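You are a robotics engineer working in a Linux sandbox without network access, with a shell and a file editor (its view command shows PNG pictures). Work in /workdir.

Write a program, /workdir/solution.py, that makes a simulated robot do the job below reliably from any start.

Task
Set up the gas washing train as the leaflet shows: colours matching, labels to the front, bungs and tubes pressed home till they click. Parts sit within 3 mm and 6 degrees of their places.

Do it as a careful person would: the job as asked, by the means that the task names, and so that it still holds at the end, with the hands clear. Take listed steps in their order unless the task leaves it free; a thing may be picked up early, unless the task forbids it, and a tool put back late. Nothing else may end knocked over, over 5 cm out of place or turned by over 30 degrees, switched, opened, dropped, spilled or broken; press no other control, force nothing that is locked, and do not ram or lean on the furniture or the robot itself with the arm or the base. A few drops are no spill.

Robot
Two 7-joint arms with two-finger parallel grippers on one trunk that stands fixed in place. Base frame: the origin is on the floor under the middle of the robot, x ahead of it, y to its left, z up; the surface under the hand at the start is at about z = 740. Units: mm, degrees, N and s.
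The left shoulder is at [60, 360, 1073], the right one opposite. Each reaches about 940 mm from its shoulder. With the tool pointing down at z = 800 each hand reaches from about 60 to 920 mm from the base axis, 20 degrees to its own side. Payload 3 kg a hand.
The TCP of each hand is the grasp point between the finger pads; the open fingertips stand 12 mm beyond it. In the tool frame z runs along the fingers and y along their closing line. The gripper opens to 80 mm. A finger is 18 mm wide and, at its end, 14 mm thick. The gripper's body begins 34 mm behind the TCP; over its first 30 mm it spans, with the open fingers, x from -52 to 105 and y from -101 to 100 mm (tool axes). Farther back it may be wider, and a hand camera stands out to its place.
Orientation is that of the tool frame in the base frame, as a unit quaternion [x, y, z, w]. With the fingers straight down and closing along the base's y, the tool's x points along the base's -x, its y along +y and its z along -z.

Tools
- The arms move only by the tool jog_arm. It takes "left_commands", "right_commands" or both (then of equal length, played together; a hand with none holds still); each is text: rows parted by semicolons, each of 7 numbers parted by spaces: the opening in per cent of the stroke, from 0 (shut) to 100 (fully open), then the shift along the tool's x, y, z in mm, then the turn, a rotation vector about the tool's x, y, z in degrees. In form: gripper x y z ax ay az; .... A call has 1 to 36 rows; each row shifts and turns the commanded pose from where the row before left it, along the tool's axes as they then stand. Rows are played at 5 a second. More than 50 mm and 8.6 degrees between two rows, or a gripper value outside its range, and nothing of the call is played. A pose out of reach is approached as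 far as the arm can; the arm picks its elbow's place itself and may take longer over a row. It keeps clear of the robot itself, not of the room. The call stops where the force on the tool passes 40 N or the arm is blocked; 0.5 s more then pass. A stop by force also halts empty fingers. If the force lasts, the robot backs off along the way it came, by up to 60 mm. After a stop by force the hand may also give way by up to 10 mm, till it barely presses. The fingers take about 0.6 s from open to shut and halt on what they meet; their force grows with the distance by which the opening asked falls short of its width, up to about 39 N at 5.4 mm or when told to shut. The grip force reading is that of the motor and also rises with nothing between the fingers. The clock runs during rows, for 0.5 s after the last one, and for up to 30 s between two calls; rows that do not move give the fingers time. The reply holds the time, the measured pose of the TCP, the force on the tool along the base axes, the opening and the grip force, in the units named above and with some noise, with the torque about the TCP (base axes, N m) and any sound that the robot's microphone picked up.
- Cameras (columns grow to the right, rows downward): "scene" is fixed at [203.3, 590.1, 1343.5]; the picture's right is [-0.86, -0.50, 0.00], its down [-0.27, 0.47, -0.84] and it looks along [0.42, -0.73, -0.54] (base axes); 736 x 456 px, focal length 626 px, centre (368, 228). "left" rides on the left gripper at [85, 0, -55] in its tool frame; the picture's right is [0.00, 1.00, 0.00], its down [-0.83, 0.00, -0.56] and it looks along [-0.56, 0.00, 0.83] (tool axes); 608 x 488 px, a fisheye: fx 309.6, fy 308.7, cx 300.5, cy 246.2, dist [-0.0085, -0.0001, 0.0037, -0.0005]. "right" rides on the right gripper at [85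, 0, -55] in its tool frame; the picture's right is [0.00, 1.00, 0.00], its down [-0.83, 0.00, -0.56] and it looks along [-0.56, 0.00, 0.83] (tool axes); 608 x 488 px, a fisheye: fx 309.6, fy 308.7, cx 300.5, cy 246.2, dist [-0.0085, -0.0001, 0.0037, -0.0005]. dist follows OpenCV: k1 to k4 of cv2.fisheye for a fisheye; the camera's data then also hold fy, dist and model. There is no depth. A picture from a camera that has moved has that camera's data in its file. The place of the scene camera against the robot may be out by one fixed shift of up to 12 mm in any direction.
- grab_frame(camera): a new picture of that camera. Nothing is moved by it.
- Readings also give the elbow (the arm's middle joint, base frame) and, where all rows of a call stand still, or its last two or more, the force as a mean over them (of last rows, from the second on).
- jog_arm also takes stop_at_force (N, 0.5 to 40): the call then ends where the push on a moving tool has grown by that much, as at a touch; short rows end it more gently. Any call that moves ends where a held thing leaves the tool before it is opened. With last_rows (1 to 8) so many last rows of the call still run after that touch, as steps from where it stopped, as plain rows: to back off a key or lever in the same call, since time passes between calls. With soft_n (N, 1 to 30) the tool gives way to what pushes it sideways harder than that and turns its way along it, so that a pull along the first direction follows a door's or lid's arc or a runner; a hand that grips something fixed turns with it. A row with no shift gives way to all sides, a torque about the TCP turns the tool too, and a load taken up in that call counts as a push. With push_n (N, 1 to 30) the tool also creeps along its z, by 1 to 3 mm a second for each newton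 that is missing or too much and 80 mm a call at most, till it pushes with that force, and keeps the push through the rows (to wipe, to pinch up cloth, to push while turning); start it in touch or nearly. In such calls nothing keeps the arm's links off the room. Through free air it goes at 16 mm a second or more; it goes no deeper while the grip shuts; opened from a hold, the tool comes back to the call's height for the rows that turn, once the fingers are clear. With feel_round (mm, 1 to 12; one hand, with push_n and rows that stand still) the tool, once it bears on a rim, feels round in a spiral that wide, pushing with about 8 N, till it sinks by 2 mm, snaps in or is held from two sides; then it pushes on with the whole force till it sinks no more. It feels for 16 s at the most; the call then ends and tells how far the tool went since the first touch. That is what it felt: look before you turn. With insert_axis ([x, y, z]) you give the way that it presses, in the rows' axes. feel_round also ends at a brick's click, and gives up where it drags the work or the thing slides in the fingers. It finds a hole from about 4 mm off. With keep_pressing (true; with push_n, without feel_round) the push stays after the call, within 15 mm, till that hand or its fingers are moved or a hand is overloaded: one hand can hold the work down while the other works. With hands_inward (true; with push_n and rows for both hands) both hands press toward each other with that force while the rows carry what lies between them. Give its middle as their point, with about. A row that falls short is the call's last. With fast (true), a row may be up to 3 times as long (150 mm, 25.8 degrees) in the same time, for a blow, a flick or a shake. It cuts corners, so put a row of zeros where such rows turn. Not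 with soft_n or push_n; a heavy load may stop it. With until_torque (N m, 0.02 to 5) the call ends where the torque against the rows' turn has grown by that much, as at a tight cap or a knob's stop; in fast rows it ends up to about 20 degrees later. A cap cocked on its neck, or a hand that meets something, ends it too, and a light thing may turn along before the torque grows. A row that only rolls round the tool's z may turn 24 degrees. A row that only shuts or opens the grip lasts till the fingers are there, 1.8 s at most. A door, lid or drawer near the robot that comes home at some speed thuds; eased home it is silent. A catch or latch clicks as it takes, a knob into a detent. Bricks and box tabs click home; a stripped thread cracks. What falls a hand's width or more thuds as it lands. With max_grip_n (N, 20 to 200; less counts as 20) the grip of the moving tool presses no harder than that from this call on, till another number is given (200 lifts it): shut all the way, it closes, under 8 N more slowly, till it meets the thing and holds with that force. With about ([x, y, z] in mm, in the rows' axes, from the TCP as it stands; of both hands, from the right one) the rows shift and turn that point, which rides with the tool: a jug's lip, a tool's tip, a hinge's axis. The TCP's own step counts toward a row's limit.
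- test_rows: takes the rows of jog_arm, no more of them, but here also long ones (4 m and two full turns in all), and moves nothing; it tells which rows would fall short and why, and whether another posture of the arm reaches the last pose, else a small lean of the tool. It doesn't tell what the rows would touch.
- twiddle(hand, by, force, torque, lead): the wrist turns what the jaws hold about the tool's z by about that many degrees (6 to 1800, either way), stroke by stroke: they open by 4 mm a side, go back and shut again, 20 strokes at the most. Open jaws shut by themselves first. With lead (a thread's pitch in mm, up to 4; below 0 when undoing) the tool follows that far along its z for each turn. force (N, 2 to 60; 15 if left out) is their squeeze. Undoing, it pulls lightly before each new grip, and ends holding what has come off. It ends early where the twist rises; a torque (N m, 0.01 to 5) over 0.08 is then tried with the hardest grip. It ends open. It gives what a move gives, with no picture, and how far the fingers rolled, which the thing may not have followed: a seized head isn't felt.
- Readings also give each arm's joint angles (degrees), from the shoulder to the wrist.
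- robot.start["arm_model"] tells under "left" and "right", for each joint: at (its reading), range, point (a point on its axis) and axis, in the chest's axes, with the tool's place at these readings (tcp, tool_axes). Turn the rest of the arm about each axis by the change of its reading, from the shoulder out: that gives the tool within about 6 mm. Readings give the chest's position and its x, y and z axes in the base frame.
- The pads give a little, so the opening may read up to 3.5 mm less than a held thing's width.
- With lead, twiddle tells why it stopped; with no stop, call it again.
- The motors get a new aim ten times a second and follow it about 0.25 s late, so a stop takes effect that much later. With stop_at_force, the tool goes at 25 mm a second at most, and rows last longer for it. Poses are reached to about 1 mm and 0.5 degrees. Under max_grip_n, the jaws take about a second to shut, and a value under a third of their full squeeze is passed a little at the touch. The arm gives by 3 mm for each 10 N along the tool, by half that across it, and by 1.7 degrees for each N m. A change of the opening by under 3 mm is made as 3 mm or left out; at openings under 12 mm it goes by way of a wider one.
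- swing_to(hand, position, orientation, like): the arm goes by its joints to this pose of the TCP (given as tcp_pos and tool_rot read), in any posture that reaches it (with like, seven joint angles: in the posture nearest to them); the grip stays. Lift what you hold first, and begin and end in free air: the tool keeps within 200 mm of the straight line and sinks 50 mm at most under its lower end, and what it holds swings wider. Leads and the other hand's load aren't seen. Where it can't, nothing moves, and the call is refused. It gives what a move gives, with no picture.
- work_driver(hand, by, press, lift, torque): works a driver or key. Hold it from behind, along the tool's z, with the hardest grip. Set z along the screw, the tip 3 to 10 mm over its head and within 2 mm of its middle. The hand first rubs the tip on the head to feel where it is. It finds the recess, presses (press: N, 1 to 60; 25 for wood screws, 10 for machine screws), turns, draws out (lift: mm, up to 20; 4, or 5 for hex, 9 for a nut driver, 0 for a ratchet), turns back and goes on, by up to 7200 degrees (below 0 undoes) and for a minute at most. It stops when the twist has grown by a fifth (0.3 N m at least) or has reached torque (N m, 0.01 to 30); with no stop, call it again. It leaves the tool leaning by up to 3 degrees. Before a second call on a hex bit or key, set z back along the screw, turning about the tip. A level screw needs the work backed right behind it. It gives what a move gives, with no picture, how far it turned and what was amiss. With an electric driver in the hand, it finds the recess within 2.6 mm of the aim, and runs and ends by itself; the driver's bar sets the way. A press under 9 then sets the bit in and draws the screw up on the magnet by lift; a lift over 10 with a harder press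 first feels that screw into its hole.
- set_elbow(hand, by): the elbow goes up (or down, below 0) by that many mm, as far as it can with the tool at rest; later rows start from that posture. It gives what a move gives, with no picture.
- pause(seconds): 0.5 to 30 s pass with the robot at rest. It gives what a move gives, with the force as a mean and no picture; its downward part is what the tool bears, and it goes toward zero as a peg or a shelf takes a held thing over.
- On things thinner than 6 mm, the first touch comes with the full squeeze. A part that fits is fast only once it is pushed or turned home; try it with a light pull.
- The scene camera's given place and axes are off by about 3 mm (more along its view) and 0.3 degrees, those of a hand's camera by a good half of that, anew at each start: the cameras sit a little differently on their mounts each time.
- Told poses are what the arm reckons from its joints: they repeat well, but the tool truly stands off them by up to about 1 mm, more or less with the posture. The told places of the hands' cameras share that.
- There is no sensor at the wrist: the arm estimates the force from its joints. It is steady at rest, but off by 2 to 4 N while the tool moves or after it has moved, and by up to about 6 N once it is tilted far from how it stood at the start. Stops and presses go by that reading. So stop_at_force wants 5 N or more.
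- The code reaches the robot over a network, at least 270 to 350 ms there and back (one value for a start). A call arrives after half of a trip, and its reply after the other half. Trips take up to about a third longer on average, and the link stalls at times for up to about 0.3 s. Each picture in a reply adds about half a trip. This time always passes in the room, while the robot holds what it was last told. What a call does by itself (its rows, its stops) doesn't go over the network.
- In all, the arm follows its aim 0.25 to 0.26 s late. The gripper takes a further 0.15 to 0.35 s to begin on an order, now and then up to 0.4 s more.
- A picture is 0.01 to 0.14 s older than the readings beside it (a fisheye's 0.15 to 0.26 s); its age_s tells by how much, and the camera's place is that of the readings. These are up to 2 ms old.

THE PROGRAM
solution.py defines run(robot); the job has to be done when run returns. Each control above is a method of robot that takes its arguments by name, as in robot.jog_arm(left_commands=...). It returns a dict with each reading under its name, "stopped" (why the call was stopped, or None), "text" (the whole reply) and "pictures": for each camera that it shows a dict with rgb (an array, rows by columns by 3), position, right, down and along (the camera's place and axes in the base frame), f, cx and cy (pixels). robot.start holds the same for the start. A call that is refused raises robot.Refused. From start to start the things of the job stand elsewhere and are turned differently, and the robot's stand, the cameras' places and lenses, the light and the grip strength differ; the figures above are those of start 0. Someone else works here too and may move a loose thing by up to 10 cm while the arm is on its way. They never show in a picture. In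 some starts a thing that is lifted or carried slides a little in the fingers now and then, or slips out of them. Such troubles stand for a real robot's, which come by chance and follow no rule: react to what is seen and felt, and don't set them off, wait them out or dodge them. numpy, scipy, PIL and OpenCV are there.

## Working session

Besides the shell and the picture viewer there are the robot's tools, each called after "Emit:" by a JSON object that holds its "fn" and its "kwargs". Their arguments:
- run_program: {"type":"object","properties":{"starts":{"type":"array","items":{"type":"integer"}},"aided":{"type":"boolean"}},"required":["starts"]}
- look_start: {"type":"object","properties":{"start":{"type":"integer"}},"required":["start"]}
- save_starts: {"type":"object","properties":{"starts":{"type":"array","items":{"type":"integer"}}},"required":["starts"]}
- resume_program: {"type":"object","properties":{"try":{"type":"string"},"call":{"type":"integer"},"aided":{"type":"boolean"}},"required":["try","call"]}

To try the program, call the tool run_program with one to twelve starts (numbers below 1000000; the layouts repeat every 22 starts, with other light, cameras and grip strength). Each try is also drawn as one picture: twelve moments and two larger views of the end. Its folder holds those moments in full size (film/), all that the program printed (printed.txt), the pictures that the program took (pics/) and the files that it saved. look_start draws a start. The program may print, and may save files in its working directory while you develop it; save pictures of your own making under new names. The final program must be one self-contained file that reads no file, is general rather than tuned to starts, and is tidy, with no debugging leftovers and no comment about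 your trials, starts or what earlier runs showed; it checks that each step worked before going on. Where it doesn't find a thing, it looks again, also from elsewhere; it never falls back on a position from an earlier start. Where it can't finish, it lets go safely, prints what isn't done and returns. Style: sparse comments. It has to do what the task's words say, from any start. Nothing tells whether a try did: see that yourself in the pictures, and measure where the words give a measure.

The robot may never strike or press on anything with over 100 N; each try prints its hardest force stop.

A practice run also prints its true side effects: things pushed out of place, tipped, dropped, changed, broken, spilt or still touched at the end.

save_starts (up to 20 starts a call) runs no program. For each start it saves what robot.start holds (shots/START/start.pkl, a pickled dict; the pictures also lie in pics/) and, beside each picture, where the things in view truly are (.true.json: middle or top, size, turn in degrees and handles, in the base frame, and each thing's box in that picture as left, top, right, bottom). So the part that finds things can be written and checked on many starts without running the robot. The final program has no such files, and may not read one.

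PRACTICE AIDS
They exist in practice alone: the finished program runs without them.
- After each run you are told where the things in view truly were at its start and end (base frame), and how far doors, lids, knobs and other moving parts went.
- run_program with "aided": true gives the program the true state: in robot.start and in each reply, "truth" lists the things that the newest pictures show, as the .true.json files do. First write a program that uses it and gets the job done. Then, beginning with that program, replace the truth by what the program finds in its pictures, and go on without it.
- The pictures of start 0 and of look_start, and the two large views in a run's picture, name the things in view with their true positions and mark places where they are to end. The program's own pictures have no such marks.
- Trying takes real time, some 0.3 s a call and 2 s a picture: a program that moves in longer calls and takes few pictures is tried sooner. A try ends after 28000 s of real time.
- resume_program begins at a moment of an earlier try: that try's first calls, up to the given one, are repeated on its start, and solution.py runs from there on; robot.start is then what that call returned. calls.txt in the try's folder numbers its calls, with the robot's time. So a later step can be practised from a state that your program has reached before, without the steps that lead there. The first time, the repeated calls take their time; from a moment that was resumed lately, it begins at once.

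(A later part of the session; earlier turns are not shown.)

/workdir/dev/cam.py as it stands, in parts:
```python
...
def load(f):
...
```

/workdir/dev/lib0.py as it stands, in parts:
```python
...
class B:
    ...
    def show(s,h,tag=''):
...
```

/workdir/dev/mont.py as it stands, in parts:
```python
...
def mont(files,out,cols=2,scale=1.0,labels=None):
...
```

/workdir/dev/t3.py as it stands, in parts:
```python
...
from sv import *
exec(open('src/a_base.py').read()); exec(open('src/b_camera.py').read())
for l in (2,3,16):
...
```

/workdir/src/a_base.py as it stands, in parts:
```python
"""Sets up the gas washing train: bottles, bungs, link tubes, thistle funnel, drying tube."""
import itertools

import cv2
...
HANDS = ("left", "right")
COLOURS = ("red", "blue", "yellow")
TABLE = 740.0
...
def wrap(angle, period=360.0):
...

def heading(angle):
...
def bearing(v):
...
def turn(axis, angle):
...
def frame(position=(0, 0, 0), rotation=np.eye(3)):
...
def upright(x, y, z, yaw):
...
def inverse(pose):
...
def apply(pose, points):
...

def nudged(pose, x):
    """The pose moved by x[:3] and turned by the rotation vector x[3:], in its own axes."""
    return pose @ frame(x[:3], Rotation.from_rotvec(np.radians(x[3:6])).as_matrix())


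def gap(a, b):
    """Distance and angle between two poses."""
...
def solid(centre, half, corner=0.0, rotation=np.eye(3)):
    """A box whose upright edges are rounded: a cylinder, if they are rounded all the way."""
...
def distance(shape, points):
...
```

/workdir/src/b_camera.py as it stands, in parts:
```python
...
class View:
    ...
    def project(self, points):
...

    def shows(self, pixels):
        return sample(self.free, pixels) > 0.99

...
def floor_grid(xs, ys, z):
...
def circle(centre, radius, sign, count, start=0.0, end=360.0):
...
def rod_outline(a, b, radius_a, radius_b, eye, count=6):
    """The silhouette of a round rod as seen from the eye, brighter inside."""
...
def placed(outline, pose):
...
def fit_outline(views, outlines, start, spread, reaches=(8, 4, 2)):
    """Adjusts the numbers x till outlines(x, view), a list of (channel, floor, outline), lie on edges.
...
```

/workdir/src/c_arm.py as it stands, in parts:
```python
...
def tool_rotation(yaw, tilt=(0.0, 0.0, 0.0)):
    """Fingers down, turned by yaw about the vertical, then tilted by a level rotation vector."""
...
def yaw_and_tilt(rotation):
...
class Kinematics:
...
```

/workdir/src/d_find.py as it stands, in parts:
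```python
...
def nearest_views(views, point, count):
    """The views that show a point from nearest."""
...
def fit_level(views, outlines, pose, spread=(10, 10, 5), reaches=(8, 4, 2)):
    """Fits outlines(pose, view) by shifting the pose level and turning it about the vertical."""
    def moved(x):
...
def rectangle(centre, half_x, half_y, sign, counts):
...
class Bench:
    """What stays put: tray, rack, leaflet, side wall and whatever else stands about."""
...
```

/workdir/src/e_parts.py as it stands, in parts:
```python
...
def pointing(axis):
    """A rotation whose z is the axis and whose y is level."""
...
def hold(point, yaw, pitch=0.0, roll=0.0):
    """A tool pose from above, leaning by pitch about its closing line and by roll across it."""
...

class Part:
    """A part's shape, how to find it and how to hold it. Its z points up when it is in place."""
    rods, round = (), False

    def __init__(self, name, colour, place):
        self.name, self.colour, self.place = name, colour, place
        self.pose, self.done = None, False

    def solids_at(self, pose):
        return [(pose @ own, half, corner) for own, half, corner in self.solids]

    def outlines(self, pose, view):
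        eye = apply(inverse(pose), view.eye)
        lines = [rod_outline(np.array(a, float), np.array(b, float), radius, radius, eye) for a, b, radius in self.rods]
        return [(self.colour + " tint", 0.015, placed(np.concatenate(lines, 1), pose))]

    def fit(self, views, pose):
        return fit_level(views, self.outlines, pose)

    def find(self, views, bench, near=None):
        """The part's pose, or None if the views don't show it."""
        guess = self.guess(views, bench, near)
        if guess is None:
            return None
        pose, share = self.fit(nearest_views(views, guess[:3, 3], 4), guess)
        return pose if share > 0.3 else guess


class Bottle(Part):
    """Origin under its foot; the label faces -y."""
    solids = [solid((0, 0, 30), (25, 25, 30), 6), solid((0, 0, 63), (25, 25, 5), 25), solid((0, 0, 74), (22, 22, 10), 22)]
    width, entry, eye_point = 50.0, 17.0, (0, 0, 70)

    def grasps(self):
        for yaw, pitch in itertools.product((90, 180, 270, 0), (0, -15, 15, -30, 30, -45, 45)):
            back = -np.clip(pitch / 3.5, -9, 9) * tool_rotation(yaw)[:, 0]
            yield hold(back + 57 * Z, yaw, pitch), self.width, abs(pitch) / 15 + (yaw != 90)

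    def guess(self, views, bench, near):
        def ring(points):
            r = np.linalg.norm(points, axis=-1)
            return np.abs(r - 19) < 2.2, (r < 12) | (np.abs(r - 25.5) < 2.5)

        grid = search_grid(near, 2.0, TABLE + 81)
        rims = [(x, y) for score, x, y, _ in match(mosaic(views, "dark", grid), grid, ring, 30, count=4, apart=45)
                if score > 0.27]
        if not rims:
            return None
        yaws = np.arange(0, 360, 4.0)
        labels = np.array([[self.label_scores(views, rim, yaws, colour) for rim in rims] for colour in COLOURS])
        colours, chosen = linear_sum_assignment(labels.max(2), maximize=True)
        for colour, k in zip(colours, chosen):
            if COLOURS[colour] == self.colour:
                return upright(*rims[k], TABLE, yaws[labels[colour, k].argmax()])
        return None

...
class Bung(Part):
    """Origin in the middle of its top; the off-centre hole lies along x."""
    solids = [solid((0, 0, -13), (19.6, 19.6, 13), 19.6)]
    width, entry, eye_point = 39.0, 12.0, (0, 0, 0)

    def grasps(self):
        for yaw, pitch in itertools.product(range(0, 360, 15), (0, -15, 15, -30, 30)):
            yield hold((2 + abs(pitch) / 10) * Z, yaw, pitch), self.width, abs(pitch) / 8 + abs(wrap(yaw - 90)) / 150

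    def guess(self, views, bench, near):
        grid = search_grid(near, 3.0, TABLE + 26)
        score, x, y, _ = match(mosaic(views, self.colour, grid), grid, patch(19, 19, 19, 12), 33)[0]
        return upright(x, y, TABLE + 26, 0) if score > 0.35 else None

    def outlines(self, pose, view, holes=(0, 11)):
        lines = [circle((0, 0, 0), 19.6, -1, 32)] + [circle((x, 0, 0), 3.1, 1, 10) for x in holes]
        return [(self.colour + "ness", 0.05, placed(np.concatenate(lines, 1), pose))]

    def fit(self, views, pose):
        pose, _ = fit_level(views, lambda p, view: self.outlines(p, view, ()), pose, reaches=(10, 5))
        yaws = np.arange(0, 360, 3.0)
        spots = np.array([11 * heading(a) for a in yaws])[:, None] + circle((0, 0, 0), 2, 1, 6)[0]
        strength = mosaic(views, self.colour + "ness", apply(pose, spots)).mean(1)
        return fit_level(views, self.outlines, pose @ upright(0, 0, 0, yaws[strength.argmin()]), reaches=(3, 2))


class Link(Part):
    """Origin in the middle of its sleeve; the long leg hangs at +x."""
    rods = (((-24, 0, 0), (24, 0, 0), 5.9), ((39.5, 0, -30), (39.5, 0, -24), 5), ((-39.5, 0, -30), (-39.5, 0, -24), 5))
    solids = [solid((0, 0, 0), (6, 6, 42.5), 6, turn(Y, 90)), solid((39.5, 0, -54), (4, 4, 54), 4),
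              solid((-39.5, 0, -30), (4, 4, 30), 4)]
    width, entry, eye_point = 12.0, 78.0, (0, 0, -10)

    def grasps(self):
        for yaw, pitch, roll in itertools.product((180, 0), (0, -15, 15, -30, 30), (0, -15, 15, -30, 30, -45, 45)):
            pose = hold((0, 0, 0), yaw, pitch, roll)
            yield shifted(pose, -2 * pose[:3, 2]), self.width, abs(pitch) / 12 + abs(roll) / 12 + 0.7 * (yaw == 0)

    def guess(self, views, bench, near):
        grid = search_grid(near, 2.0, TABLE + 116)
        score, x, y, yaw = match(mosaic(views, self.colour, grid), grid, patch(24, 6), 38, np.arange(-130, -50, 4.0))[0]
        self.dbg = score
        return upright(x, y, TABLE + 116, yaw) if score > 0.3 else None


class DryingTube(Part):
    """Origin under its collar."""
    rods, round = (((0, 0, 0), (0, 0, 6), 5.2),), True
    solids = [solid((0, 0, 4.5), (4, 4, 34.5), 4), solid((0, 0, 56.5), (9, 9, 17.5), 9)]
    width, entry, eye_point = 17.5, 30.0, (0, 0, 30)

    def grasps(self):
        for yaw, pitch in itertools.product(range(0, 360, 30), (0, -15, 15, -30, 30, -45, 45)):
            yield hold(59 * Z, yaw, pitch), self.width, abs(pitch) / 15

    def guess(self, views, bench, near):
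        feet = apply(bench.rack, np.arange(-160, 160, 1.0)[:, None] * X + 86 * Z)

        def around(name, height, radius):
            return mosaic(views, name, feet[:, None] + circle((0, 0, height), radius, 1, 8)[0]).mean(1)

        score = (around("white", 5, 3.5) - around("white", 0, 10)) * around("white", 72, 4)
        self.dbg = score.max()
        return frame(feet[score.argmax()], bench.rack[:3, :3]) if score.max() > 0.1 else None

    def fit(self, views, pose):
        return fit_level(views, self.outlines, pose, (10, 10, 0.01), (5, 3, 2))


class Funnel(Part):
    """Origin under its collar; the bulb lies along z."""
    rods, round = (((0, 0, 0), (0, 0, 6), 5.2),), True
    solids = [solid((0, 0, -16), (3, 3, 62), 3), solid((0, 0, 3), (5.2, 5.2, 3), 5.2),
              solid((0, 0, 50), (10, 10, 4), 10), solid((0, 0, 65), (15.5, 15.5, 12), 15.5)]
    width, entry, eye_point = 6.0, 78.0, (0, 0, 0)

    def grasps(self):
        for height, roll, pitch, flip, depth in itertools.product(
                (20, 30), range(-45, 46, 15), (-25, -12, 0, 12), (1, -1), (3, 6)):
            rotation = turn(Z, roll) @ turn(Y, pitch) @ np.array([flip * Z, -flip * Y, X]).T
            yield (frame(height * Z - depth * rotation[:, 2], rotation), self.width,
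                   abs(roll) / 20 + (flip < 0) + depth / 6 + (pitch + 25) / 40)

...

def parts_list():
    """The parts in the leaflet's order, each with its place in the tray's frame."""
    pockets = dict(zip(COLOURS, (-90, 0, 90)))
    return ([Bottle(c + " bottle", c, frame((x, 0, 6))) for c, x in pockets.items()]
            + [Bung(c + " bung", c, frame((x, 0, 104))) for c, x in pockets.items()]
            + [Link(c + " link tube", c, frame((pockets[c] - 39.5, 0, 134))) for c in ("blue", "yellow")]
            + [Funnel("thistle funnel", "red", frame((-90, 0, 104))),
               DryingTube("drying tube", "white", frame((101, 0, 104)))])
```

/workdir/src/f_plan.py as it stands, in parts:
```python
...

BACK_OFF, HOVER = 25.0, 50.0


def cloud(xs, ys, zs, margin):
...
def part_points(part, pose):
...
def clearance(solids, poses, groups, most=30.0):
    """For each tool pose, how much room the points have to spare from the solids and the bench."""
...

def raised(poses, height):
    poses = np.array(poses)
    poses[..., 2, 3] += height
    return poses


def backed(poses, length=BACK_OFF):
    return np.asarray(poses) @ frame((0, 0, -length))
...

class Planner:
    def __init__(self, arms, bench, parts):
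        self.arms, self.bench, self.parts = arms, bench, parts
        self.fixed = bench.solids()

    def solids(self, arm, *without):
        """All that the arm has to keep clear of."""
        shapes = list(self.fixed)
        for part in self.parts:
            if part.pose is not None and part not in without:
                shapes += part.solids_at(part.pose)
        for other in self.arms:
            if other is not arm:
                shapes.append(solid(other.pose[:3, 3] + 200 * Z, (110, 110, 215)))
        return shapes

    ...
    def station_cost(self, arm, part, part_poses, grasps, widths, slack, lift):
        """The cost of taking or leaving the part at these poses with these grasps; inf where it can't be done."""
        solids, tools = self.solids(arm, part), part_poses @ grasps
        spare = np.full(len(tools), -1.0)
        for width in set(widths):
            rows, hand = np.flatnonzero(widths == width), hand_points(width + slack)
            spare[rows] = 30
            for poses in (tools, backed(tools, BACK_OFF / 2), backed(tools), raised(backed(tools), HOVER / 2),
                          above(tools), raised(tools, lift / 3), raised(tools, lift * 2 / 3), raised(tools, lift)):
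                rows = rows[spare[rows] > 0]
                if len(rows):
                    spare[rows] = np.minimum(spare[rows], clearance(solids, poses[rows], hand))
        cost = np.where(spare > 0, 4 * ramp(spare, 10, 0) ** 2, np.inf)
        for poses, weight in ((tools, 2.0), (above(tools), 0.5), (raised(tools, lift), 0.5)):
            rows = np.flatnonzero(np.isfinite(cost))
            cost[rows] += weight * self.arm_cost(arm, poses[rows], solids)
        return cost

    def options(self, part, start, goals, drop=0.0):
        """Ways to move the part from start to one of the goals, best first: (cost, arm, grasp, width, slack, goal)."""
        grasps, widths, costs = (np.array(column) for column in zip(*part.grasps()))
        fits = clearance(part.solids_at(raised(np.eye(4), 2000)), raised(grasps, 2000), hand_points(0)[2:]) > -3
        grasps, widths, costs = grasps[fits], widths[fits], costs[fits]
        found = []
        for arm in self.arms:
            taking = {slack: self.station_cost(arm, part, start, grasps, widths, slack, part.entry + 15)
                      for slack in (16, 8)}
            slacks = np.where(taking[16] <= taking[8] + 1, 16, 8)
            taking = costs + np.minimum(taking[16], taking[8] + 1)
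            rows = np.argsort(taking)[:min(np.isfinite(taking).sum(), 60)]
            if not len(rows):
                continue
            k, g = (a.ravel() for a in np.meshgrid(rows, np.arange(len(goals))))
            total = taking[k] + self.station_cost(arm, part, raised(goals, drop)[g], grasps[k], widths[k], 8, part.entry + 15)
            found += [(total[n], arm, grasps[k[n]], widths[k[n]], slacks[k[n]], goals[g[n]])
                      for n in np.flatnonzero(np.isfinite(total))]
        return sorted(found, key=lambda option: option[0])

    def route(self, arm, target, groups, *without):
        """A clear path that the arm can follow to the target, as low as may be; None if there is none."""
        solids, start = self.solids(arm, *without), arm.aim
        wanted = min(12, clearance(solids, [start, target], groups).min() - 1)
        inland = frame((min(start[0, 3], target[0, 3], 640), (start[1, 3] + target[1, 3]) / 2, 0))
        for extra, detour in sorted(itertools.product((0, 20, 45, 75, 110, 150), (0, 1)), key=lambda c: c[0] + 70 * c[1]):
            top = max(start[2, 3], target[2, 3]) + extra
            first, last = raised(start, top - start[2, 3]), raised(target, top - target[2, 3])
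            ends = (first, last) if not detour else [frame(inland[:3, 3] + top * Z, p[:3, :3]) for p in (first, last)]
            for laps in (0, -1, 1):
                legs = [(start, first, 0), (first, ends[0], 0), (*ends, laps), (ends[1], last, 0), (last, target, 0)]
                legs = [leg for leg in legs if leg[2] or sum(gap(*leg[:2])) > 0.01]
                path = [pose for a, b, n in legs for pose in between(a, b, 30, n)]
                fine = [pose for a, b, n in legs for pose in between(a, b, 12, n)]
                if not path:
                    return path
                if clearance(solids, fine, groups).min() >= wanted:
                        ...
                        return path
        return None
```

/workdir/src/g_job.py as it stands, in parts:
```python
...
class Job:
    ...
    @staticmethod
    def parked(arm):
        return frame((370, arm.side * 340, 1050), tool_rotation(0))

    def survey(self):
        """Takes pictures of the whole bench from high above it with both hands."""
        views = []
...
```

```bash
cd /workdir && grep -E '^#|set_elbow' runs/013_start21/log.txt | cut -c1-200; ls runs/013_start21/pics | wc -l; ls runs/013_start21/pics | sed -n '20,40p' | tr '\n' ' '
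```

```text
14 t21.0 set_elbow left {'hand': 'left', 'by': 100} p[779.8, 110.2, 989.9] w80.0 F[-0.4, 0.6, 0.3] el[332.9, 284.0, 1235.0] q[12, 46, 11, 62, -8, 72, -107]  
19 t30.5 set_elbow left {'hand': 'left', 'by': 100} p[413.5, 338.1, 1038.1] w80.0 F[0.5, 0.6, 0.6] el[-43.0, 319.2, 1380.1] q[-11, -34, 14, 155, 9, 58, -27]  
21 t33.4 set_elbow left {'hand': 'left', 'by': 100} p[369.8, 340.4, 1050.3] w80.0 F[-0.4, 0.0, -1.0] el[-98.9, 328.9, 1357.0] q[-6, -44, 10, 161, 7, 63, -2]  
33 t52.7 set_elbow right {'hand': 'right', 'by': 100} p[781.3, -110.5, 990.7] w80.0 F[0.9, -1.0, 0.4] el[334.9, -285.1, 1232.0] q[12, 46, 12, 61, -10, 73, -106]  
38 t61.2 set_elbow right {'hand': 'right', 'by': 100} p[427.6, -335.7, 1034.8] w80.0 F[0.4, -0.9, 1.3] el[-25.9, -321.1, 1386.0] q[-11, -31, 15, 154, 9, 56, -35]  
40 t64.2 set_elbow right {'hand': 'right', 'by': 100} p[370.1, -340.6, 1049.9] w80.0 F[2.2, -0.2, -0.2] el[-96.9, -329.1, 1357.9] q[-6, -44, 10, 160, 7, 63, -3]  
# seen [776.7, -315.7, 748.8] -168.8 87.3 thistle funnel [777.0, -315.0, 749.0] yaw-61.0 tilt85
47 t89.3 set_elbow right {'hand': 'right', 'by': 100} p[715.5, -327.7, 815.2] w52.0 F[-0.5, -0.9, -0.6] el[323.1, -393.0, 1263.0] q[-12, 40, 16, 102, -16, 40, -29]  
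# skew 30 at [715.8, -327.0, 755.7] thistle funnel [777.0, -315.0, 749.0] yaw-61.0 tilt85
# closed 34.4 [-0.7, 0.2, -0.8] thistle funnel [778.0, -314.0, 750.0] yaw-62.0 tilt86
# lifted 34.4 thistle funnel [779.0, -315.0, 775.0] yaw-62.0 tilt86
# down thistle funnel [778.0, -314.0, 749.0] yaw-60.0 tilt85
# seen [777.9, -315.4, 749.2] -167.1 88.1 thistle funnel [778.0, -314.0, 749.0] yaw-60.0 tilt85
66 t118.8 set_elbow right {'hand': 'right', 'by': 100} p[717.2, -329.4, 815.4] w52.4 F[-0.3, -0.6, 0.6] el[324.0, -373.9, 1264.8] q[-6, 39, 9, 102, -9, 40, -55]  
# skew 50 at [717.5, -329.4, 755.1] thistle funnel [778.0, -314.0, 749.0] yaw-60.0 tilt85
# closed 35.8 [0.2, -1.1, -0.9] thistle funnel [781.0, -315.0, 750.0] yaw-59.0 tilt85
# lifted 35.8 thistle funnel [780.0, -314.0, 774.0] yaw-59.0 tilt85
# down thistle funnel [781.0, -315.0, 749.0] yaw-59.0 tilt85
# seen [780.9, -315.3, 749.1] -166.0 87.9 thistle funnel [781.0, -315.0, 749.0] yaw-59.0 tilt85
# skew 65 at [721.0, -330.3, 755.7] thistle funnel [780.0, -313.0, 749.0] yaw-57.0 tilt85
# closed 36.0 [1.5, -1.5, -0.4] thistle funnel [782.0, -305.0, 750.0] yaw-52.0 tilt86
# lifted 36.0 thistle funnel [782.0, -305.0, 775.0] yaw-52.0 tilt86
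# down thistle funnel [783.0, -307.0, 750.0] yaw-59.0 tilt85
# seen [781.7, -305.3, 749.1] -158.9 84.2 thistle funnel [782.0, -305.0, 750.0] yaw-47.0 tilt85
103 t179.8 set_elbow right {'hand': 'right', 'by': 100} p[724.5, -328.0, 828.2] w52.0 F[1.2, -0.8, 0.5] el[319.0, -310.9, 1266.1] q[15, 40, -14, 100, 13, 42, 64]  
# skew 90 at [724.1, -327.0, 768.2] thistle funnel [782.0, -305.0, 749.0] yaw-52.0 tilt85
# closed 31.9 [1.3, -0.4, -0.1] thistle funnel [781.0, -306.0, 749.0] yaw-52.0 tilt85
# lifted 31.8 thistle funnel [781.0, -306.0, 773.0] yaw-51.0 tilt85
# down thistle funnel [781.0, -306.0, 749.0] yaw-52.0 tilt85
# seen [781.2, -307.4, 750.1] -158.3 83.6 thistle funnel [781.0, -306.0, 749.0] yaw-52.0 tilt85
122 t209.9 set_elbow right {'hand': 'right', 'by': 100} p[723.8, -330.6, 830.1] w51.8 F[1.1, -1.9, 0.3] el[318.0, -314.1, 1267.8] q[14, 39, -13, 100, 12, 42, 63]  
# skew 90 at [723.7, -329.7, 770.3] thistle funnel [781.0, -306.0, 749.0] yaw-52.0 tilt85
# closed 30.0 [0.3, -1.3, -0.5] thistle funnel [781.0, -306.0, 749.0] yaw-50.0 tilt85
# lifted 0.0 thistle funnel [796.0, -301.0, 749.0] yaw94.0 tilt85
# down thistle funnel [798.0, -300.0, 749.0] yaw94.0 tilt85
# seen [798.0, -301.6, 749.6] -157.9 82.2 thistle funnel [798.0, -300.0, 749.0] yaw94.0 tilt85
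98
021_left.png 028_right.json 028_right.png 031_right.json 031_right.png 033_right.json 033_right.png 036_right.json 036_right.png 038_right.json 038_right.png 042_right.json 042_right.png 044_right.json 044_right.png 054_right.json 054_right.png 056_right.json 056_right.png 061_right.json 061_right.png 
```

```bash
cd /workdir
ls runs/005_start12/pics/*.png | wc -l; ls runs/008_start12/pics/*.png | wc -l;  ls runs/007_start12/pics/*.png | wc -l; cat dev/mont.py; python3 - <<'E'
import sys,glob,cv2; sys.path.insert(0,'dev')
from mont import mont
fs=sorted(glob.glob('runs/007_start12/pics/*.png'))
fs=[f for f in fs if 'scene' not in f][2:]
print(len(fs))
mont([cv2.resize(cv2.imread(f),None,fx=.5,fy=.5,interpolation=cv2.INTER_AREA) for f in fs[:20]],'view/m.png',cols=5,labels=[f[-14:] for f in fs[:20]])
E
```

```text
20
33
27
import sys,cv2,numpy as np
def mont(files,out,cols=2,scale=1.0,labels=None):
    ims=[cv2.imread(f) if isinstance(f,str) else f for f in files]
    ims=[cv2.resize(i,None,fx=scale,fy=scale,interpolation=cv2.INTER_CUBIC if scale>1 else cv2.INTER_AREA) for i in ims]
    h=max(i.shape[0] for i in ims); w=max(i.shape[1] for i in ims)
    rows=(len(ims)+cols-1)//cols
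    M=np.zeros((rows*h,cols*w,3),np.uint8)
    for k,i in enumerate(ims):
        r,c=divmod(k,cols); M[r*h:r*h+i.shape[0],c*w:c*w+i.shape[1]]=i
        if labels: cv2.putText(M,str(labels[k]),(c*w+4,r*h+18),0,0.6,(0,255,255),2)
    cv2.imwrite(out,M)
if __name__=='__main__':
    mont(sys.argv[4:],sys.argv[1],int(sys.argv[2]),float(sys.argv[3]),[f.split('/')[-1] for f in sys.argv[4:]])
24
```

View /workdir/view/m.png

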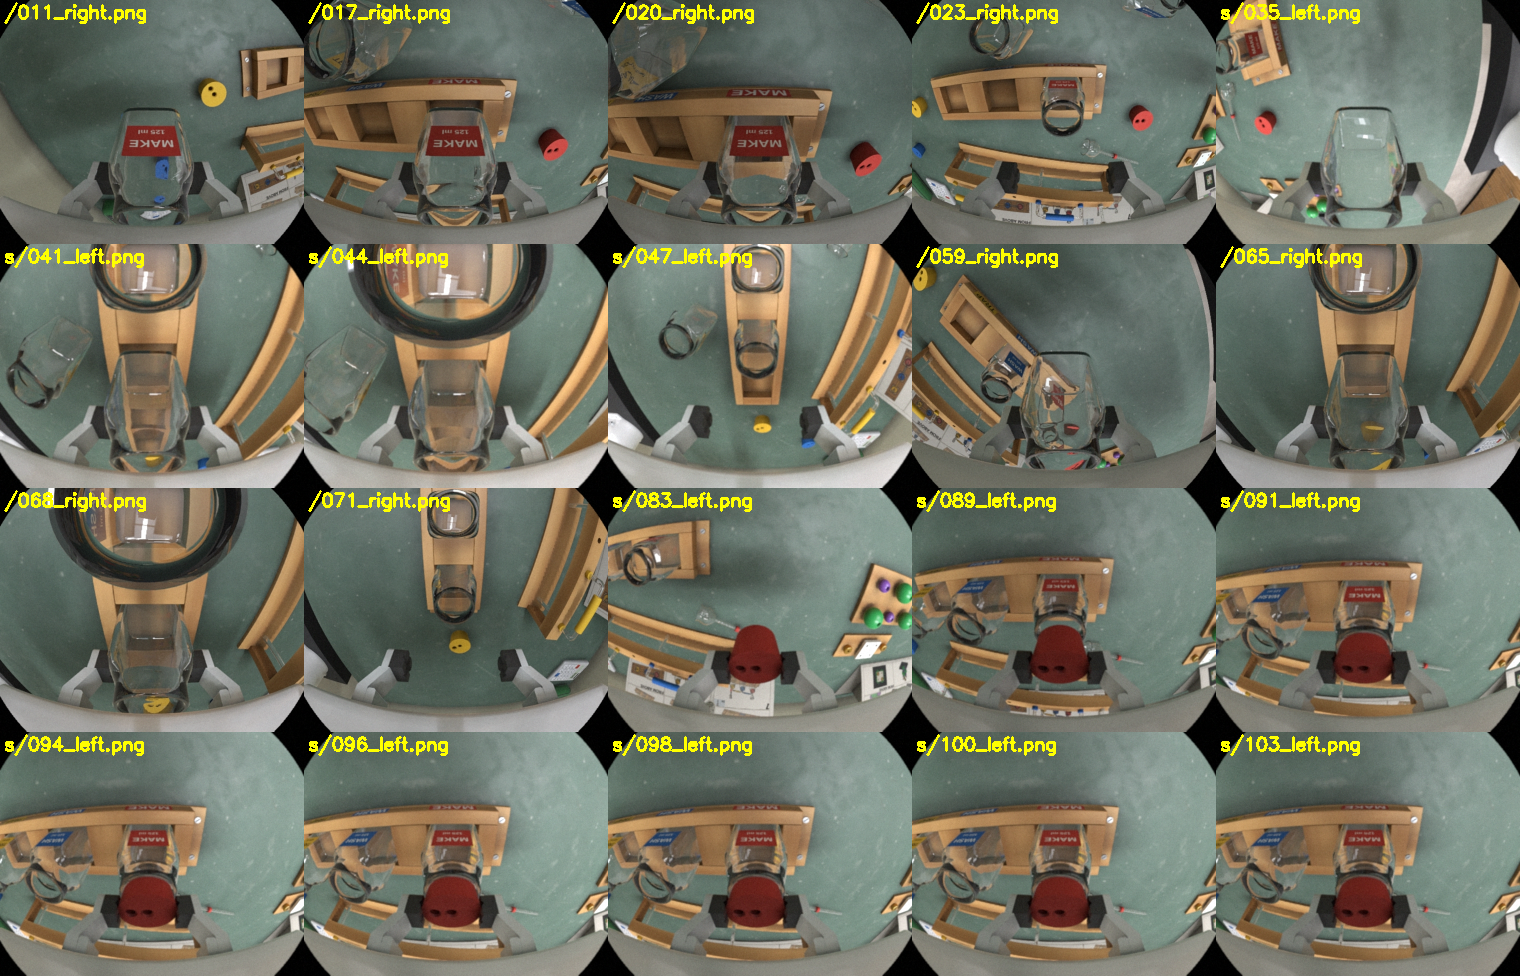

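```bash
cd /workdir && python3 - <<'E'
p='src/b_camera.py'; s=open(p).read()
s=s.replace('''    def shows(self, pixels):''','''    def moved(self, pose):
        """The same picture with the camera's pose given in other axes."""
        view = copy.copy(self)
        view.pose, view.eye = pose, pose[:3, 3]
        return view

    def without(self, solids):
        """The same picture with these solids masked out."""
        view = copy.copy(self)
        view.free = self.free.copy()
        for pose, half, corner in solids:
            rim = np.array([np.clip((half[0] + 2) * heading(a) * (1 if corner == half[0] else 2), -half - 2, half + 2)
                            for a in range(0, 360, 15)])
            points = apply(pose, np.vstack([rim + z * (half[2] + 1) * Z for z in np.linspace(-1, 1, 5)]))
            cv2.fillConvexPoly(view.free, cv2.convexHull(self.project(points).astype(np.int32)), 0)
        return view

    def shows(self, pixels):''')
open(p,'w').write(s)
p='src/a_base.py'; s=open(p).read()
s=s.replace('import itertools\n','import collections\nimport contextlib\nimport copy\nimport itertools\n')
open(p,'w').write(s)

p='src/e_parts.py'; s=open(p).read()
a=s.index('class Part:'); b=s.index('    def guess(self, views, bench, near):\n        def ring')
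s=s[:a]+'''class Part:
    """A part's shape, how to find it and how to hold it. Its z points up when it is in place."""
    rods, round, clicks = (), False, 1
    play = (3, 0.5, 3, 1, 4, 1)

    def __init__(self, name, colour, place, seats=()):
        self.name, self.colour, self.place, self.seats = name, colour, place, seats
        self.pose, self.done = None, False

    def solids_at(self, pose):
        return [(pose @ own, half, corner) for own, half, corner in self.solids]

    def outlines(self, pose, view):
        eye = apply(inverse(pose), view.eye)
        lines = [rod_outline(np.array(a, float), np.array(b, float), radius, radius, eye) for a, b, radius in self.rods]
        return [(self.colour + " tint", 0.015, placed(np.concatenate(lines, 1), pose))]

    def held_outlines(self, pose, view):
        return self.outlines(pose, view)

    def fit(self, views, pose):
        return fit_level(views, self.outlines, pose)

    def fit_held(self, views, grasp):
        """The grasp as it truly is, from views given in the tool's frame."""
        def pose(x):
            return nudged(np.eye(4), x) @ inverse(grasp)

        x, share = fit_outline(views, lambda x, view: self.held_outlines(pose(x), view), np.zeros(6),
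                               np.array(self.play), (16, 8, 4, 2))
        return inverse(pose(x)), share

    def find(self, views, bench, near=None):
        """The part's pose, or None if the views don't show it."""
        guess = self.guess(views, bench, near)
        if guess is None:
            return None
        pose, share = self.fit(nearest_views(views, guess[:3, 3], 4), guess)
        return pose if share > 0.3 else guess

    def home(self, tray, views=()):
        """Where the part goes, from what it goes into, which the views (if any) show."""
        pose = tray @ self.place
        if all(seat.done for seat, _ in self.seats):
            points = [seat.opening(views, x) for seat, x in self.seats]
            pose[:2, 3] = np.mean(points, 0)[:2]
            if len(points) == 2:
                pose[:3, :3] = turn(Z, bearing(points[1] - points[0]))
        return pose

    def resting(self, x, y, yaw):
        """The part's pose when it is put down on the bench; None if it can't be."""
        return None


class Bottle(Part):
    """Origin under its foot; the label faces -y."""
    solids = [solid((0, 0, 30), (25, 25, 30), 6), solid((0, 0, 63), (25, 25, 5), 25), solid((0, 0, 74), (22, 22, 10), 22)]
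    catches, clicks = (17,), 0

    def grasps(self, fitting):
        for pitch in (0, -15, 15, -30, 30):
            yield hold(57 * Z + np.clip(pitch / 3.5, -9, 9) * -Y, 90, pitch) @ np.eye(4), 50, abs(pitch) / 12
        for yaw, pitch in itertools.product(range(0, 360, 15), (0, -15, 15, -30, 30)) if not fitting else ():
            yield hold(80 * Z, yaw, pitch), 43, 1 + abs(pitch) / 12

    def resting(self, x, y, yaw):
        return upright(x, y, TABLE, yaw)

    def home(self, tray, views=()):
        def outlines(pose, view):
            return [("light", 0.02, placed(rectangle((0, 0, 17), 25.75, 25.75, 1, (14, 14)), pose))]

        pose = tray @ self.place
        seen, share = fit_level(views, outlines, pose, (2, 2, 0.05), (4, 2)) if views else (pose, 0)
        return seen if share > 0.3 else pose

    def opening(self, views, x):
        if views:
            pose, share = self.fit(views, self.pose)
            if share > 0.3 and gap(pose, self.pose)[0] < 3:
                self.pose = pose
        return self.pose[:3, 3]

'''+s[b:]
s=s.replace('''            yield hold(57 * Z + np.clip(pitch / 3.5, -9, 9) * -Y, 90, pitch) @ np.eye(4), 50, abs(pitch) / 12''','''            yield hold(57 * Z + pitch / 3.5 * Y, 90, pitch), 50, abs(pitch) / 12''')
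s=s.replace('''    def fit(self, views, pose):
        return fit_level(views, self.outlines, pose, (10, 10, 10), (6, 3, 2))
''','''    def held_outlines(self, pose, view):
        return self.outlines(pose, view)[1:]

    def fit(self, views, pose):
        return fit_level(views, self.outlines, pose, (10, 10, 10), (8, 4, 2))
''')
s=s.replace('''    width, entry, eye_point = 39.0, 12.0, (0, 0, 0)

    def grasps(self):
        for yaw, pitch in itertools.product(range(0, 360, 15), (0, -15, 15, -30, 30)):
            yield hold((2 + abs(pitch) / 10) * Z, yaw, pitch), self.width, abs(pitch) / 8 + abs(wrap(yaw - 90)) / 150
''','''    catches, play = (12,), (3, 0.5, 3, 1, 4, 6)

    def grasps(self, fitting):
        for yaw, pitch in itertools.product(range(0, 360, 15), (0, -15, 15, -30, 30)[:3 if fitting else 5]):
            yield hold((2 + abs(pitch) / 10) * Z, yaw, pitch), 39, abs(pitch) / 5 + abs(wrap(yaw - 90)) / 150

    def resting(self, x, y, yaw):
        return upright(x, y, TABLE + 26, yaw)

    def opening(self, views, x):
        if views:
            pose, share = fit_level(views, lambda p, view: self.outlines(p, view, (x,)), self.pose, (2, 2, 2), (5, 3, 2))
            if share > 0.3 and gap(pose, self.pose)[0] < 3:
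                self.pose = pose
        return apply(self.pose, x * X)
''')
s=s.replace('''    def fit(self, views, pose):
        pose, _ = fit_level(views, lambda p, view: self.outlines(p, view, ())''','''    def held_outlines(self, pose, view):
        body = rod_outline(-26 * Z, 0 * Z, 16.7, 19.6, apply(inverse(pose), view.eye), 10)
        holes = np.concatenate([circle((x, 0, 0), 3.1, 1, 14) for x in (0, 11)], 1)
        return [(self.colour + " tint", 0.02, placed(body, pose)), (self.colour + "ness", 0.015, placed(holes, pose))]

    def fit(self, views, pose):
        pose, _ = fit_level(views, lambda p, view: self.outlines(p, view, ())''')
s=s.replace('''    width, entry, eye_point = 12.0, 78.0, (0, 0, -10)

    def grasps(self):''','''    catches, play = (78, 30), (3, 0.5, 2, 4, 4, 1)

    def grasps(self, fitting):''')
s=s.replace('''pose[:3, 2]), self.width, abs(pitch) / 12 + abs(roll)''','''pose[:3, 2]), 12, abs(pitch) / 12 + abs(roll)''')
s=s.replace('''    width, entry, eye_point = 17.5, 30.0, (0, 0, 30)

    def grasps(self):''','''    catches = (30,)

    def grasps(self, fitting):''')
s=s.replace("yaw, pitch), self.width, abs(pitch) / 15","yaw, pitch), 17.5, abs(pitch) / 15")
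a=s.index('    width, entry, eye_point = 6.0'); b=s.index('    def guess(self, views, bench, near):\n        spots')
s=s[:a]+'''    catches = (78,)

    def grasps(self, fitting):
        """By the bulb. To be fitted, it is held so that the hand's camera sees the stem's tip."""
        def by_bulb(skew, roll, pitch, flip, rise):
            rotation = turn(X, skew) @ turn(Z, roll) @ turn(Y, pitch) @ np.array([flip * Z, -flip * Y, X]).T
            return frame(62 * Z - rise * X, rotation)

        for roll, pitch in itertools.product((0, -8, 8), (47, 43)):
            yield by_bulb(0, roll, pitch, -1, 2), 31, abs(roll) / 10 + (47 - pitch) / 4 + 2 * (not fitting)
        if not fitting:
            for skew, pitch, flip in itertools.product(range(-60, 61, 10), range(-30, 31, 10), (1, -1)):
                yield by_bulb(skew, 0, pitch, flip, 2), 31 + min(abs(skew) / 4, 8), abs(skew) / 20 + abs(pitch) / 20

    def resting(self, x, y, yaw):
        return frame((x, y, TABLE + 9.5), pointing(np.cos(0.087) * heading(yaw) + np.sin(0.087) * Z))

'''+s[b:]
a=s.index('def parts_list()')
s=s[:a]+'''def parts_list():
    """The parts in the leaflet's order, each with its place in the tray's frame and the openings it goes into."""
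    bottles = [Bottle(c + " bottle", c, frame((x, 0, 6))) for c, x in zip(COLOURS, (-90, 0, 90))]
    red, blue, yellow = [Bung(b.colour + " bung", b.colour, raised(b.place, 98), [(b, 0)]) for b in bottles]
    return bottles + [red, blue, yellow,
                      Link("blue link tube", "blue", frame((-39.5, 0, 134)), [(red, 11), (blue, 0)]),
                      Link("yellow link tube", "yellow", frame((50.5, 0, 134)), [(blue, 11), (yellow, 0)]),
                      Funnel("thistle funnel", "red", frame((-90, 0, 104)), [(red, 0)]),
                      DryingTube("drying tube", "white", frame((101, 0, 104)), [(yellow, 11)])]
'''
import re
s=re.sub(r'        self\.dbg = .*\n','',s)
open(p,'w').write(s)

p='src/f_plan.py'; s=open(p).read()
s=s.replace('''BACK_OFF, HOVER = 25.0, 50.0
''','''BACK_OFF, HOVER = 25.0, 50.0
Move = collections.namedtuple("Move", "cost part arm grasp width slack goal fitting")
''')
s=s.replace('''        self.fixed = bench.solids()
''','''        self.fixed = bench.solids()

    @contextlib.contextmanager
    def supposing(self, poses):
        """Plans as if some parts had these other poses."""
        before = {part: part.pose for part in poses}
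        for part, pose in poses.items():
            part.pose = pose
        yield
        for part, pose in before.items():
            part.pose = pose
''')
s=s.replace('''            if other is not arm:
                shapes.append(solid(other.pose[:3, 3] + 200 * Z, (110, 110, 215)))''','''            if arm not in (other, None):
                shapes.append(solid(parked(other)[:3, 3] + 200 * Z, (110, 110, 215)))''')
s=s.replace('''class Planner:''','''def parked(arm):
    return frame((370, arm.side * 340, 1050), tool_rotation(0))


class Planner:''')
a=s.index('    def options('); b=s.index('    def route(')
s=s[:a]+'''    def moves(self, part, goals, fitting, goal_costs=0.0):
        """Ways to take the part to one of the goals, best first."""
        grasps, widths, costs = (np.array(column) for column in zip(*part.grasps(fitting)))
        lift, found = part.catches[0] + 15 if fitting else 25, []
        for arm in self.arms:
            wide, narrow = (self.station_cost(arm, part, part.pose, grasps, widths, slack, part.lift) for slack in (16, 8))
            slacks, taking = np.where(wide <= narrow + 1, 16, 8), costs + np.minimum(wide, narrow + 1)
            rows = np.argsort(taking)[:min(np.isfinite(taking).sum(), 400 // len(goals), 40)]
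            k, g = (a.ravel() for a in np.meshgrid(rows, np.arange(len(goals))))
            if len(k):
                total = taking[k] + np.resize(goal_costs, len(goals))[g]
                total += self.station_cost(arm, part, goals[g], grasps[k], widths[k], 8, lift)
                found += [Move(total[n], part, arm, grasps[k[n]], widths[k[n]], slacks[k[n]], goals[g[n]], fitting)
                          for n in np.flatnonzero(np.isfinite(total))]
        return sorted(found, key=lambda move: move.cost)

    def homes(self, part):
        home = part.home(self.bench.tray)
        return np.array([home @ upright(0, 0, 0, yaw) for yaw in (range(0, 360, 15) if part.round else (0,))])

    def fitting(self, part):
        """The best move that takes the part straight home, or None."""
        return next(iter(self.moves(part, self.homes(part), True)), None)

    def at_its_turn(self, part):
        return self.supposing({p: p.home(self.bench.tray) for p in self.parts[:self.parts.index(part)] if not p.done})

    def free_places(self, part):
        """Poses on the open bench from which the part can be fitted, and what that will cost."""
        solids = self.solids(None, part) + [s for p in self.parts for s in p.solids_at(self.bench.tray @ p.place)]
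        spots = floor_grid(np.arange(430, 800, 20.0), np.arange(-330, 380, 20.0), TABLE + 10).reshape(-1, 3)
        room = np.minimum(np.min([distance(shape, spots) for shape in solids], 0), 125)
        room -= 0.12 * np.linalg.norm((np.abs(spots[:, :2]) - (580, 200)) * (1, 0.5), axis=1)
        chosen = []
        for _ in range(6):
            chosen.append(spots[room.argmax()])
            room[np.linalg.norm(spots - chosen[-1], axis=1) < 70] = -99
        poses = np.array([part.resting(x, y, yaw) for x, y, _ in chosen for yaw in range(0, 360, 30)])
        poses = poses[clearance(solids, raised(poses, 15), part_points(part, np.eye(4))) > 10]
        grasp, width, _ = min(part.grasps(True), key=lambda g: g[2])
        costs = np.full(len(poses), np.inf)
        for arm in self.arms:
            with self.at_its_turn(part):
                fitting = self.station_cost(arm, part, self.homes(part), grasp, width, 8, part.catches[0] + 15).min()
            costs = np.minimum(costs, fitting + self.station_cost(arm, part, poses, grasp, width, 40, part.lift))
        best = np.argsort(costs)[:min(np.isfinite(costs).sum(), 20)]
        return poses[best], costs[best]

    def aside(self, part, may_clear=True):
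        """A move that puts the part, or else what hems it in, down in the open; None if there is none."""
        places, costs = self.free_places(part) if part.resting(0, 0, 0) is not None else ([], [])
        if not len(places):
            return None
        moves = self.moves(part, places, False, costs)
        if moves or not may_clear:
            return next(iter(moves), None)
        for other in self.neighbours(part, part.pose, 130):
            with self.supposing({other: None}):
                helps = self.moves(part, places, False, costs)
            move = self.aside(other, False) if helps else None
            if move:
                return move
        return None

    def neighbours(self, part, pose, reach):
        """The loose parts within reach of the part at this pose, nearest first."""
        points = np.vstack(part_points(part, pose))[:, :3]
        gaps = {p: min(distance(shape, points).min() for shape in p.solids_at(p.pose))
                for p in self.parts if p is not part and not p.done and p.pose is not None}
        return sorted((p for p in gaps if gaps[p] < reach), key=gaps.get)

    def next_move(self, part):
        """The move that takes the part home, or one that makes way for that."""
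        home = part.home(self.bench.tray)
        for other in self.neighbours(part, home, 10):
            return self.aside(other)
        move = self.fitting(part)
        if move and (move.cost < 7 or part.shifts):
            return move
        with self.supposing({p: None for p in self.neighbours(part, home, 60)}):
            hindered = move is None and self.fitting(part)
        if hindered:
            return self.aside(self.neighbours(part, home, 60)[0])
        return self.aside(part) or move

    def hemmed_in(self, part):
        """Whether the parts that come before it will leave no good way to fit the part from where it is."""
        with self.at_its_turn(part):
            move = self.fitting(part)
        return move is None or move.cost > 9

'''+s[b:]
s=s.replace('''        solids, tools = self.solids(arm, part), part_poses @ grasps
        spare = np.full(len(tools), -1.0)''','''        solids, tools = self.solids(arm, part), (part_poses @ grasps).reshape(-1, 4, 4)
        spare, widths = np.full(len(tools), -1.0), np.resize(widths, len(tools))''')
open(p,'w').write(s)
p='src/e_parts.py'; s=open(p).read()
s=s.replace("    rods, round, clicks = (), False, 1\n","    rods, round, clicks, lift = (), False, 1, 30\n")
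s=s.replace("self.pose, self.done = None, False","self.pose, self.done, self.shifts = None, False, 0")
s=s.replace("    catches, play = (78, 30), (3, 0.5, 2, 4, 4, 1)","    catches, lift, play = (78, 30), 93, (3, 0.5, 2, 4, 4, 1)")
s=s.replace("    catches = (30,)","    catches, lift = (30,), 45")
open(p,'w').write(s)
p='src/a_base.py'; s=open(p).read()
s=s.replace('''def nudged(''','''def raised(poses, height):
    poses = np.array(poses)
    poses[..., 2, 3] += height
    return poses


def nudged(''')
open(p,'w').write(s)
p='src/f_plan.py'; s=open(p).read()
s=s.replace('''def raised(poses, height):
    poses = np.array(poses)
    poses[..., 2, 3] += height
    return poses


''','')
open(p,'w').write(s)
E
cat > dev/t12.py <<'E'
import sys,time,pickle; sys.path.insert(0,'dev')
from sv import *
class FakeArm:
    def __init__(s,st,name):
        s.name=name; s.side=1 if name=='left' else -1
        s.kinematics=Kinematics(st['arm_model'][name],frame(st['chest position'],np.array(st['chest axes']).T))
        s.pose=s.aim=frame((370,s.side*340,1050),tool_rotation(0))
def world(l):
    st=pickle.load(open(f'shots/{l}/start.pkl','rb'))
    d,poses=pickle.load(open(f'dev/cache/w{l}.pkl','rb')); b=Bench.__new__(Bench); b.__dict__=d
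    parts=parts_list()
    for p,q in zip(parts,poses): p.pose=q
    arms=[FakeArm(st,h) for h in HANDS]
    return Planner(arms,b,parts)
def desc(T):
    y,t=yaw_and_tilt(T[:3,:3]); return f'{y:.0f}/{np.linalg.norm(t):.0f}'
def short(p): return (p.colour[0]+type(p).__name__[:2]) if not p.round else type(p).__name__[:3]
def do(m):
    s=f' {m.arm.name[0].upper()}{m.cost:.1f}' if m.fitting else f' <{short(m.part)} {m.arm.name[0].upper()}{m.cost:.0f} {desc(m.part.pose@m.grasp)}>{m.goal[0,3]:.0f},{m.goal[1,3]:.0f}>'
    if m.fitting and (m.cost>6 or isinstance(m.part,Funnel)): s+=f'[{desc(m.part.pose@m.grasp)}>{desc(m.goal@m.grasp)}]'
    m.part.pose=m.goal; m.part.done=m.fitting; m.part.shifts+=1
    return s
if __name__=='__main__':
  for l in map(int,sys.argv[1:]):
    P=world(l); line=f'{l:2d}'; t0=time.time()
    for p in P.parts[3:]:
        for k in range(3):
            m=P.aside(p) if not p.shifts and P.hemmed_in(p) else None
            if not m: break
            line+=do(m)
    line+=' |'
    for p in P.parts:
        for k in range(4):
            m=P.next_move(p)
            if m is None: break
            line+=do(m)
            if p.done: break
        if not p.done: line+=f' **{p.name}**'; p.pose=p.home(P.bench.tray); p.done=True
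    print(line,f't{time.time()-t0:.0f}',flush=True)
E
export OMP_NUM_THREADS=1 OPENBLAS_NUM_THREADS=1
(python3 dev/t12.py 0 1 2 3 4 5 6 7 8 9 10 > /tmp/a.txt 2>&1 &  python3 dev/t12.py 11 12 13 14 15 16 17 18 19 20 21 > /tmp/b.txt 2>&1; wait); cat /tmp/a.txt /tmp/b.txt
```

```text
 0 <Fun R13 78/4>470,-310> | L0.2 L3.2 L3.2 L1.7 R1.5 R3.6 R1.7 R0.0 R4.2[-30/42>30/43] L1.0 t13
 1 | **red bottle** L3.2 L5.8 L5.1 R1.5 R1.9 R1.9 R0.0 **thistle funnel** L0.0 t17
 2 | R5.0 <Fun R6 48/8>510,-330> L3.2 L3.3 L1.7 R1.5 R1.8 L5.9 R4.8 R3.7[0/42>45/43] L1.0 t14
 3 <Fun R8 72/5>490,-170> | R0.0 L3.2 L3.2 L1.5 R1.5 L1.6 L2.1 L2.1 <Fun R8 30/5>530,-290> R3.7[0/42>45/43] L0.0 t18
 4 <Fun L13 -30/6>450,250> | R0.0 L4.9 <yBo R4 134/0>750,-330> R3.2 L1.6 R1.5 L2.1 R1.8 R0.0 L4.7[-30/38>150/47] L0.0 t16
 5 <Fun L14 -29/5>550,310> | <rBo R1 -163/0>750,-310> R0.0 L3.2 R3.2 L1.5 R1.5 R1.5 L6.4[-78/30>-90/30] R3.7 R4.0[-150/42>30/43] L1.0 t13
 6 <Fun L8 -59/7>430,130> | L0.0 <bBo L4 -103/0>450,-130> L3.2 L3.2 L1.9 R1.5 L1.8 L3.7 R1.4 <Fun R8 0/5>530,-290> R3.7[0/42>45/43] L1.0 t20
 7 | R1.9 L3.2 <yBo L4 -104/0>690,290> L3.2 L1.7 R1.5 L1.9 R1.4 R0.0 R4.7[-84/42>150/43] L0.0 t15
 8 <Fun L14 -20/6>570,310> | <rBo R3 -178/15>770,-330> R0.0 L3.2 L3.7 L1.6 R1.5 R1.9 R1.2 R0.0 L3.7[0/42>150/43] L0.0 t13
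 9 <Fun L12 -55/6>510,-70> | R5.3 <bBo L4 38/0>470,110> R3.2 <yBo R4 48/0>510,110> R3.2 L1.6 R1.5 R1.8 L5.3 R4.3 <Fun R8 30/5>570,-290> R3.7[0/42>45/43] L1.0 t20
10 <Fun L14 26/5>450,350> | R0.0 L3.2 L3.2 L1.6 R1.5 R1.7 R1.4 R0.0 L3.7[-30/42>150/43] L0.0 t20
11 | R0.0 <bBo L4 -21/0>570,290> L3.2 <yBo L4 -13/0>570,290> L3.2 L1.8 R1.8 R1.5 R1.4 R0.0 **thistle funnel** L0.0 t28
12 <Fun L16 3/5>430,-210> | R0.0 L3.5 <yBo R4 164/0>430,150> R3.2 L1.6 R1.5 R1.6 L2.1 R0.0 R4.6[90/42>150/43] L0.0 t16
13 | R0.0 L3.2 R3.2 L1.7 R1.5 R1.5 R0.0 R0.0 **thistle funnel** L0.0 t12
14 | R0.0 L7.0[-177/0>0/0] L3.2 L1.6 R1.5 R1.8 L2.1 R0.0 R5.1[-113/42>45/43] L0.0 t12
15 <Fun R13 1/5>490,-330> | R1.0 L3.3 <yBo L4 -143/0>750,310> L3.2 L1.5 R1.5 R1.7 R1.4 R0.0 R4.2[-30/42>150/43] L0.0 t16
16 <rBu R5 -10/15>730,-250> | L0.0 <bBo L6 -10/15>470,130> R3.2 L3.2 R1.5 R1.5 R3.2 L2.1 R0.0 **thistle funnel** L0.0 t17
17 | R0.0 <bBo L9 -101/30>550,-270> R3.2 L3.2 L1.5 R1.9 R1.8 L2.1 R0.0 **thistle funnel** L0.0 t15
18 | R0.0 **blue bottle** L3.2 L2.4 R1.7 R1.7 L2.1 R0.0 <Fun L8 -98/4>550,350> L3.7[0/42>165/43] L0.0 t21
19 | R1.6 <bBo L4 -104/0>530,250> L3.2 <yBo L4 -27/0>530,250> L3.2 L1.7 R1.7 R1.6 R0.0 R0.0 <Fun L8 -88/6>530,250> L3.7[0/42>165/43] L0.0 t19
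20 | R0.0 <bBo L4 54/0>470,-150> L3.2 <yBo L7 159/15>470,-150> L3.2 L1.5 R1.7 R1.5 L2.1 R0.0 **thistle funnel** L0.0 t15
21 <Fun R8 11/4>510,-330> | R0.0 L3.2 L3.2 L1.5 R1.5 R1.7 L2.1 R1.4 R3.7[0/42>45/43] L0.0 t13
```

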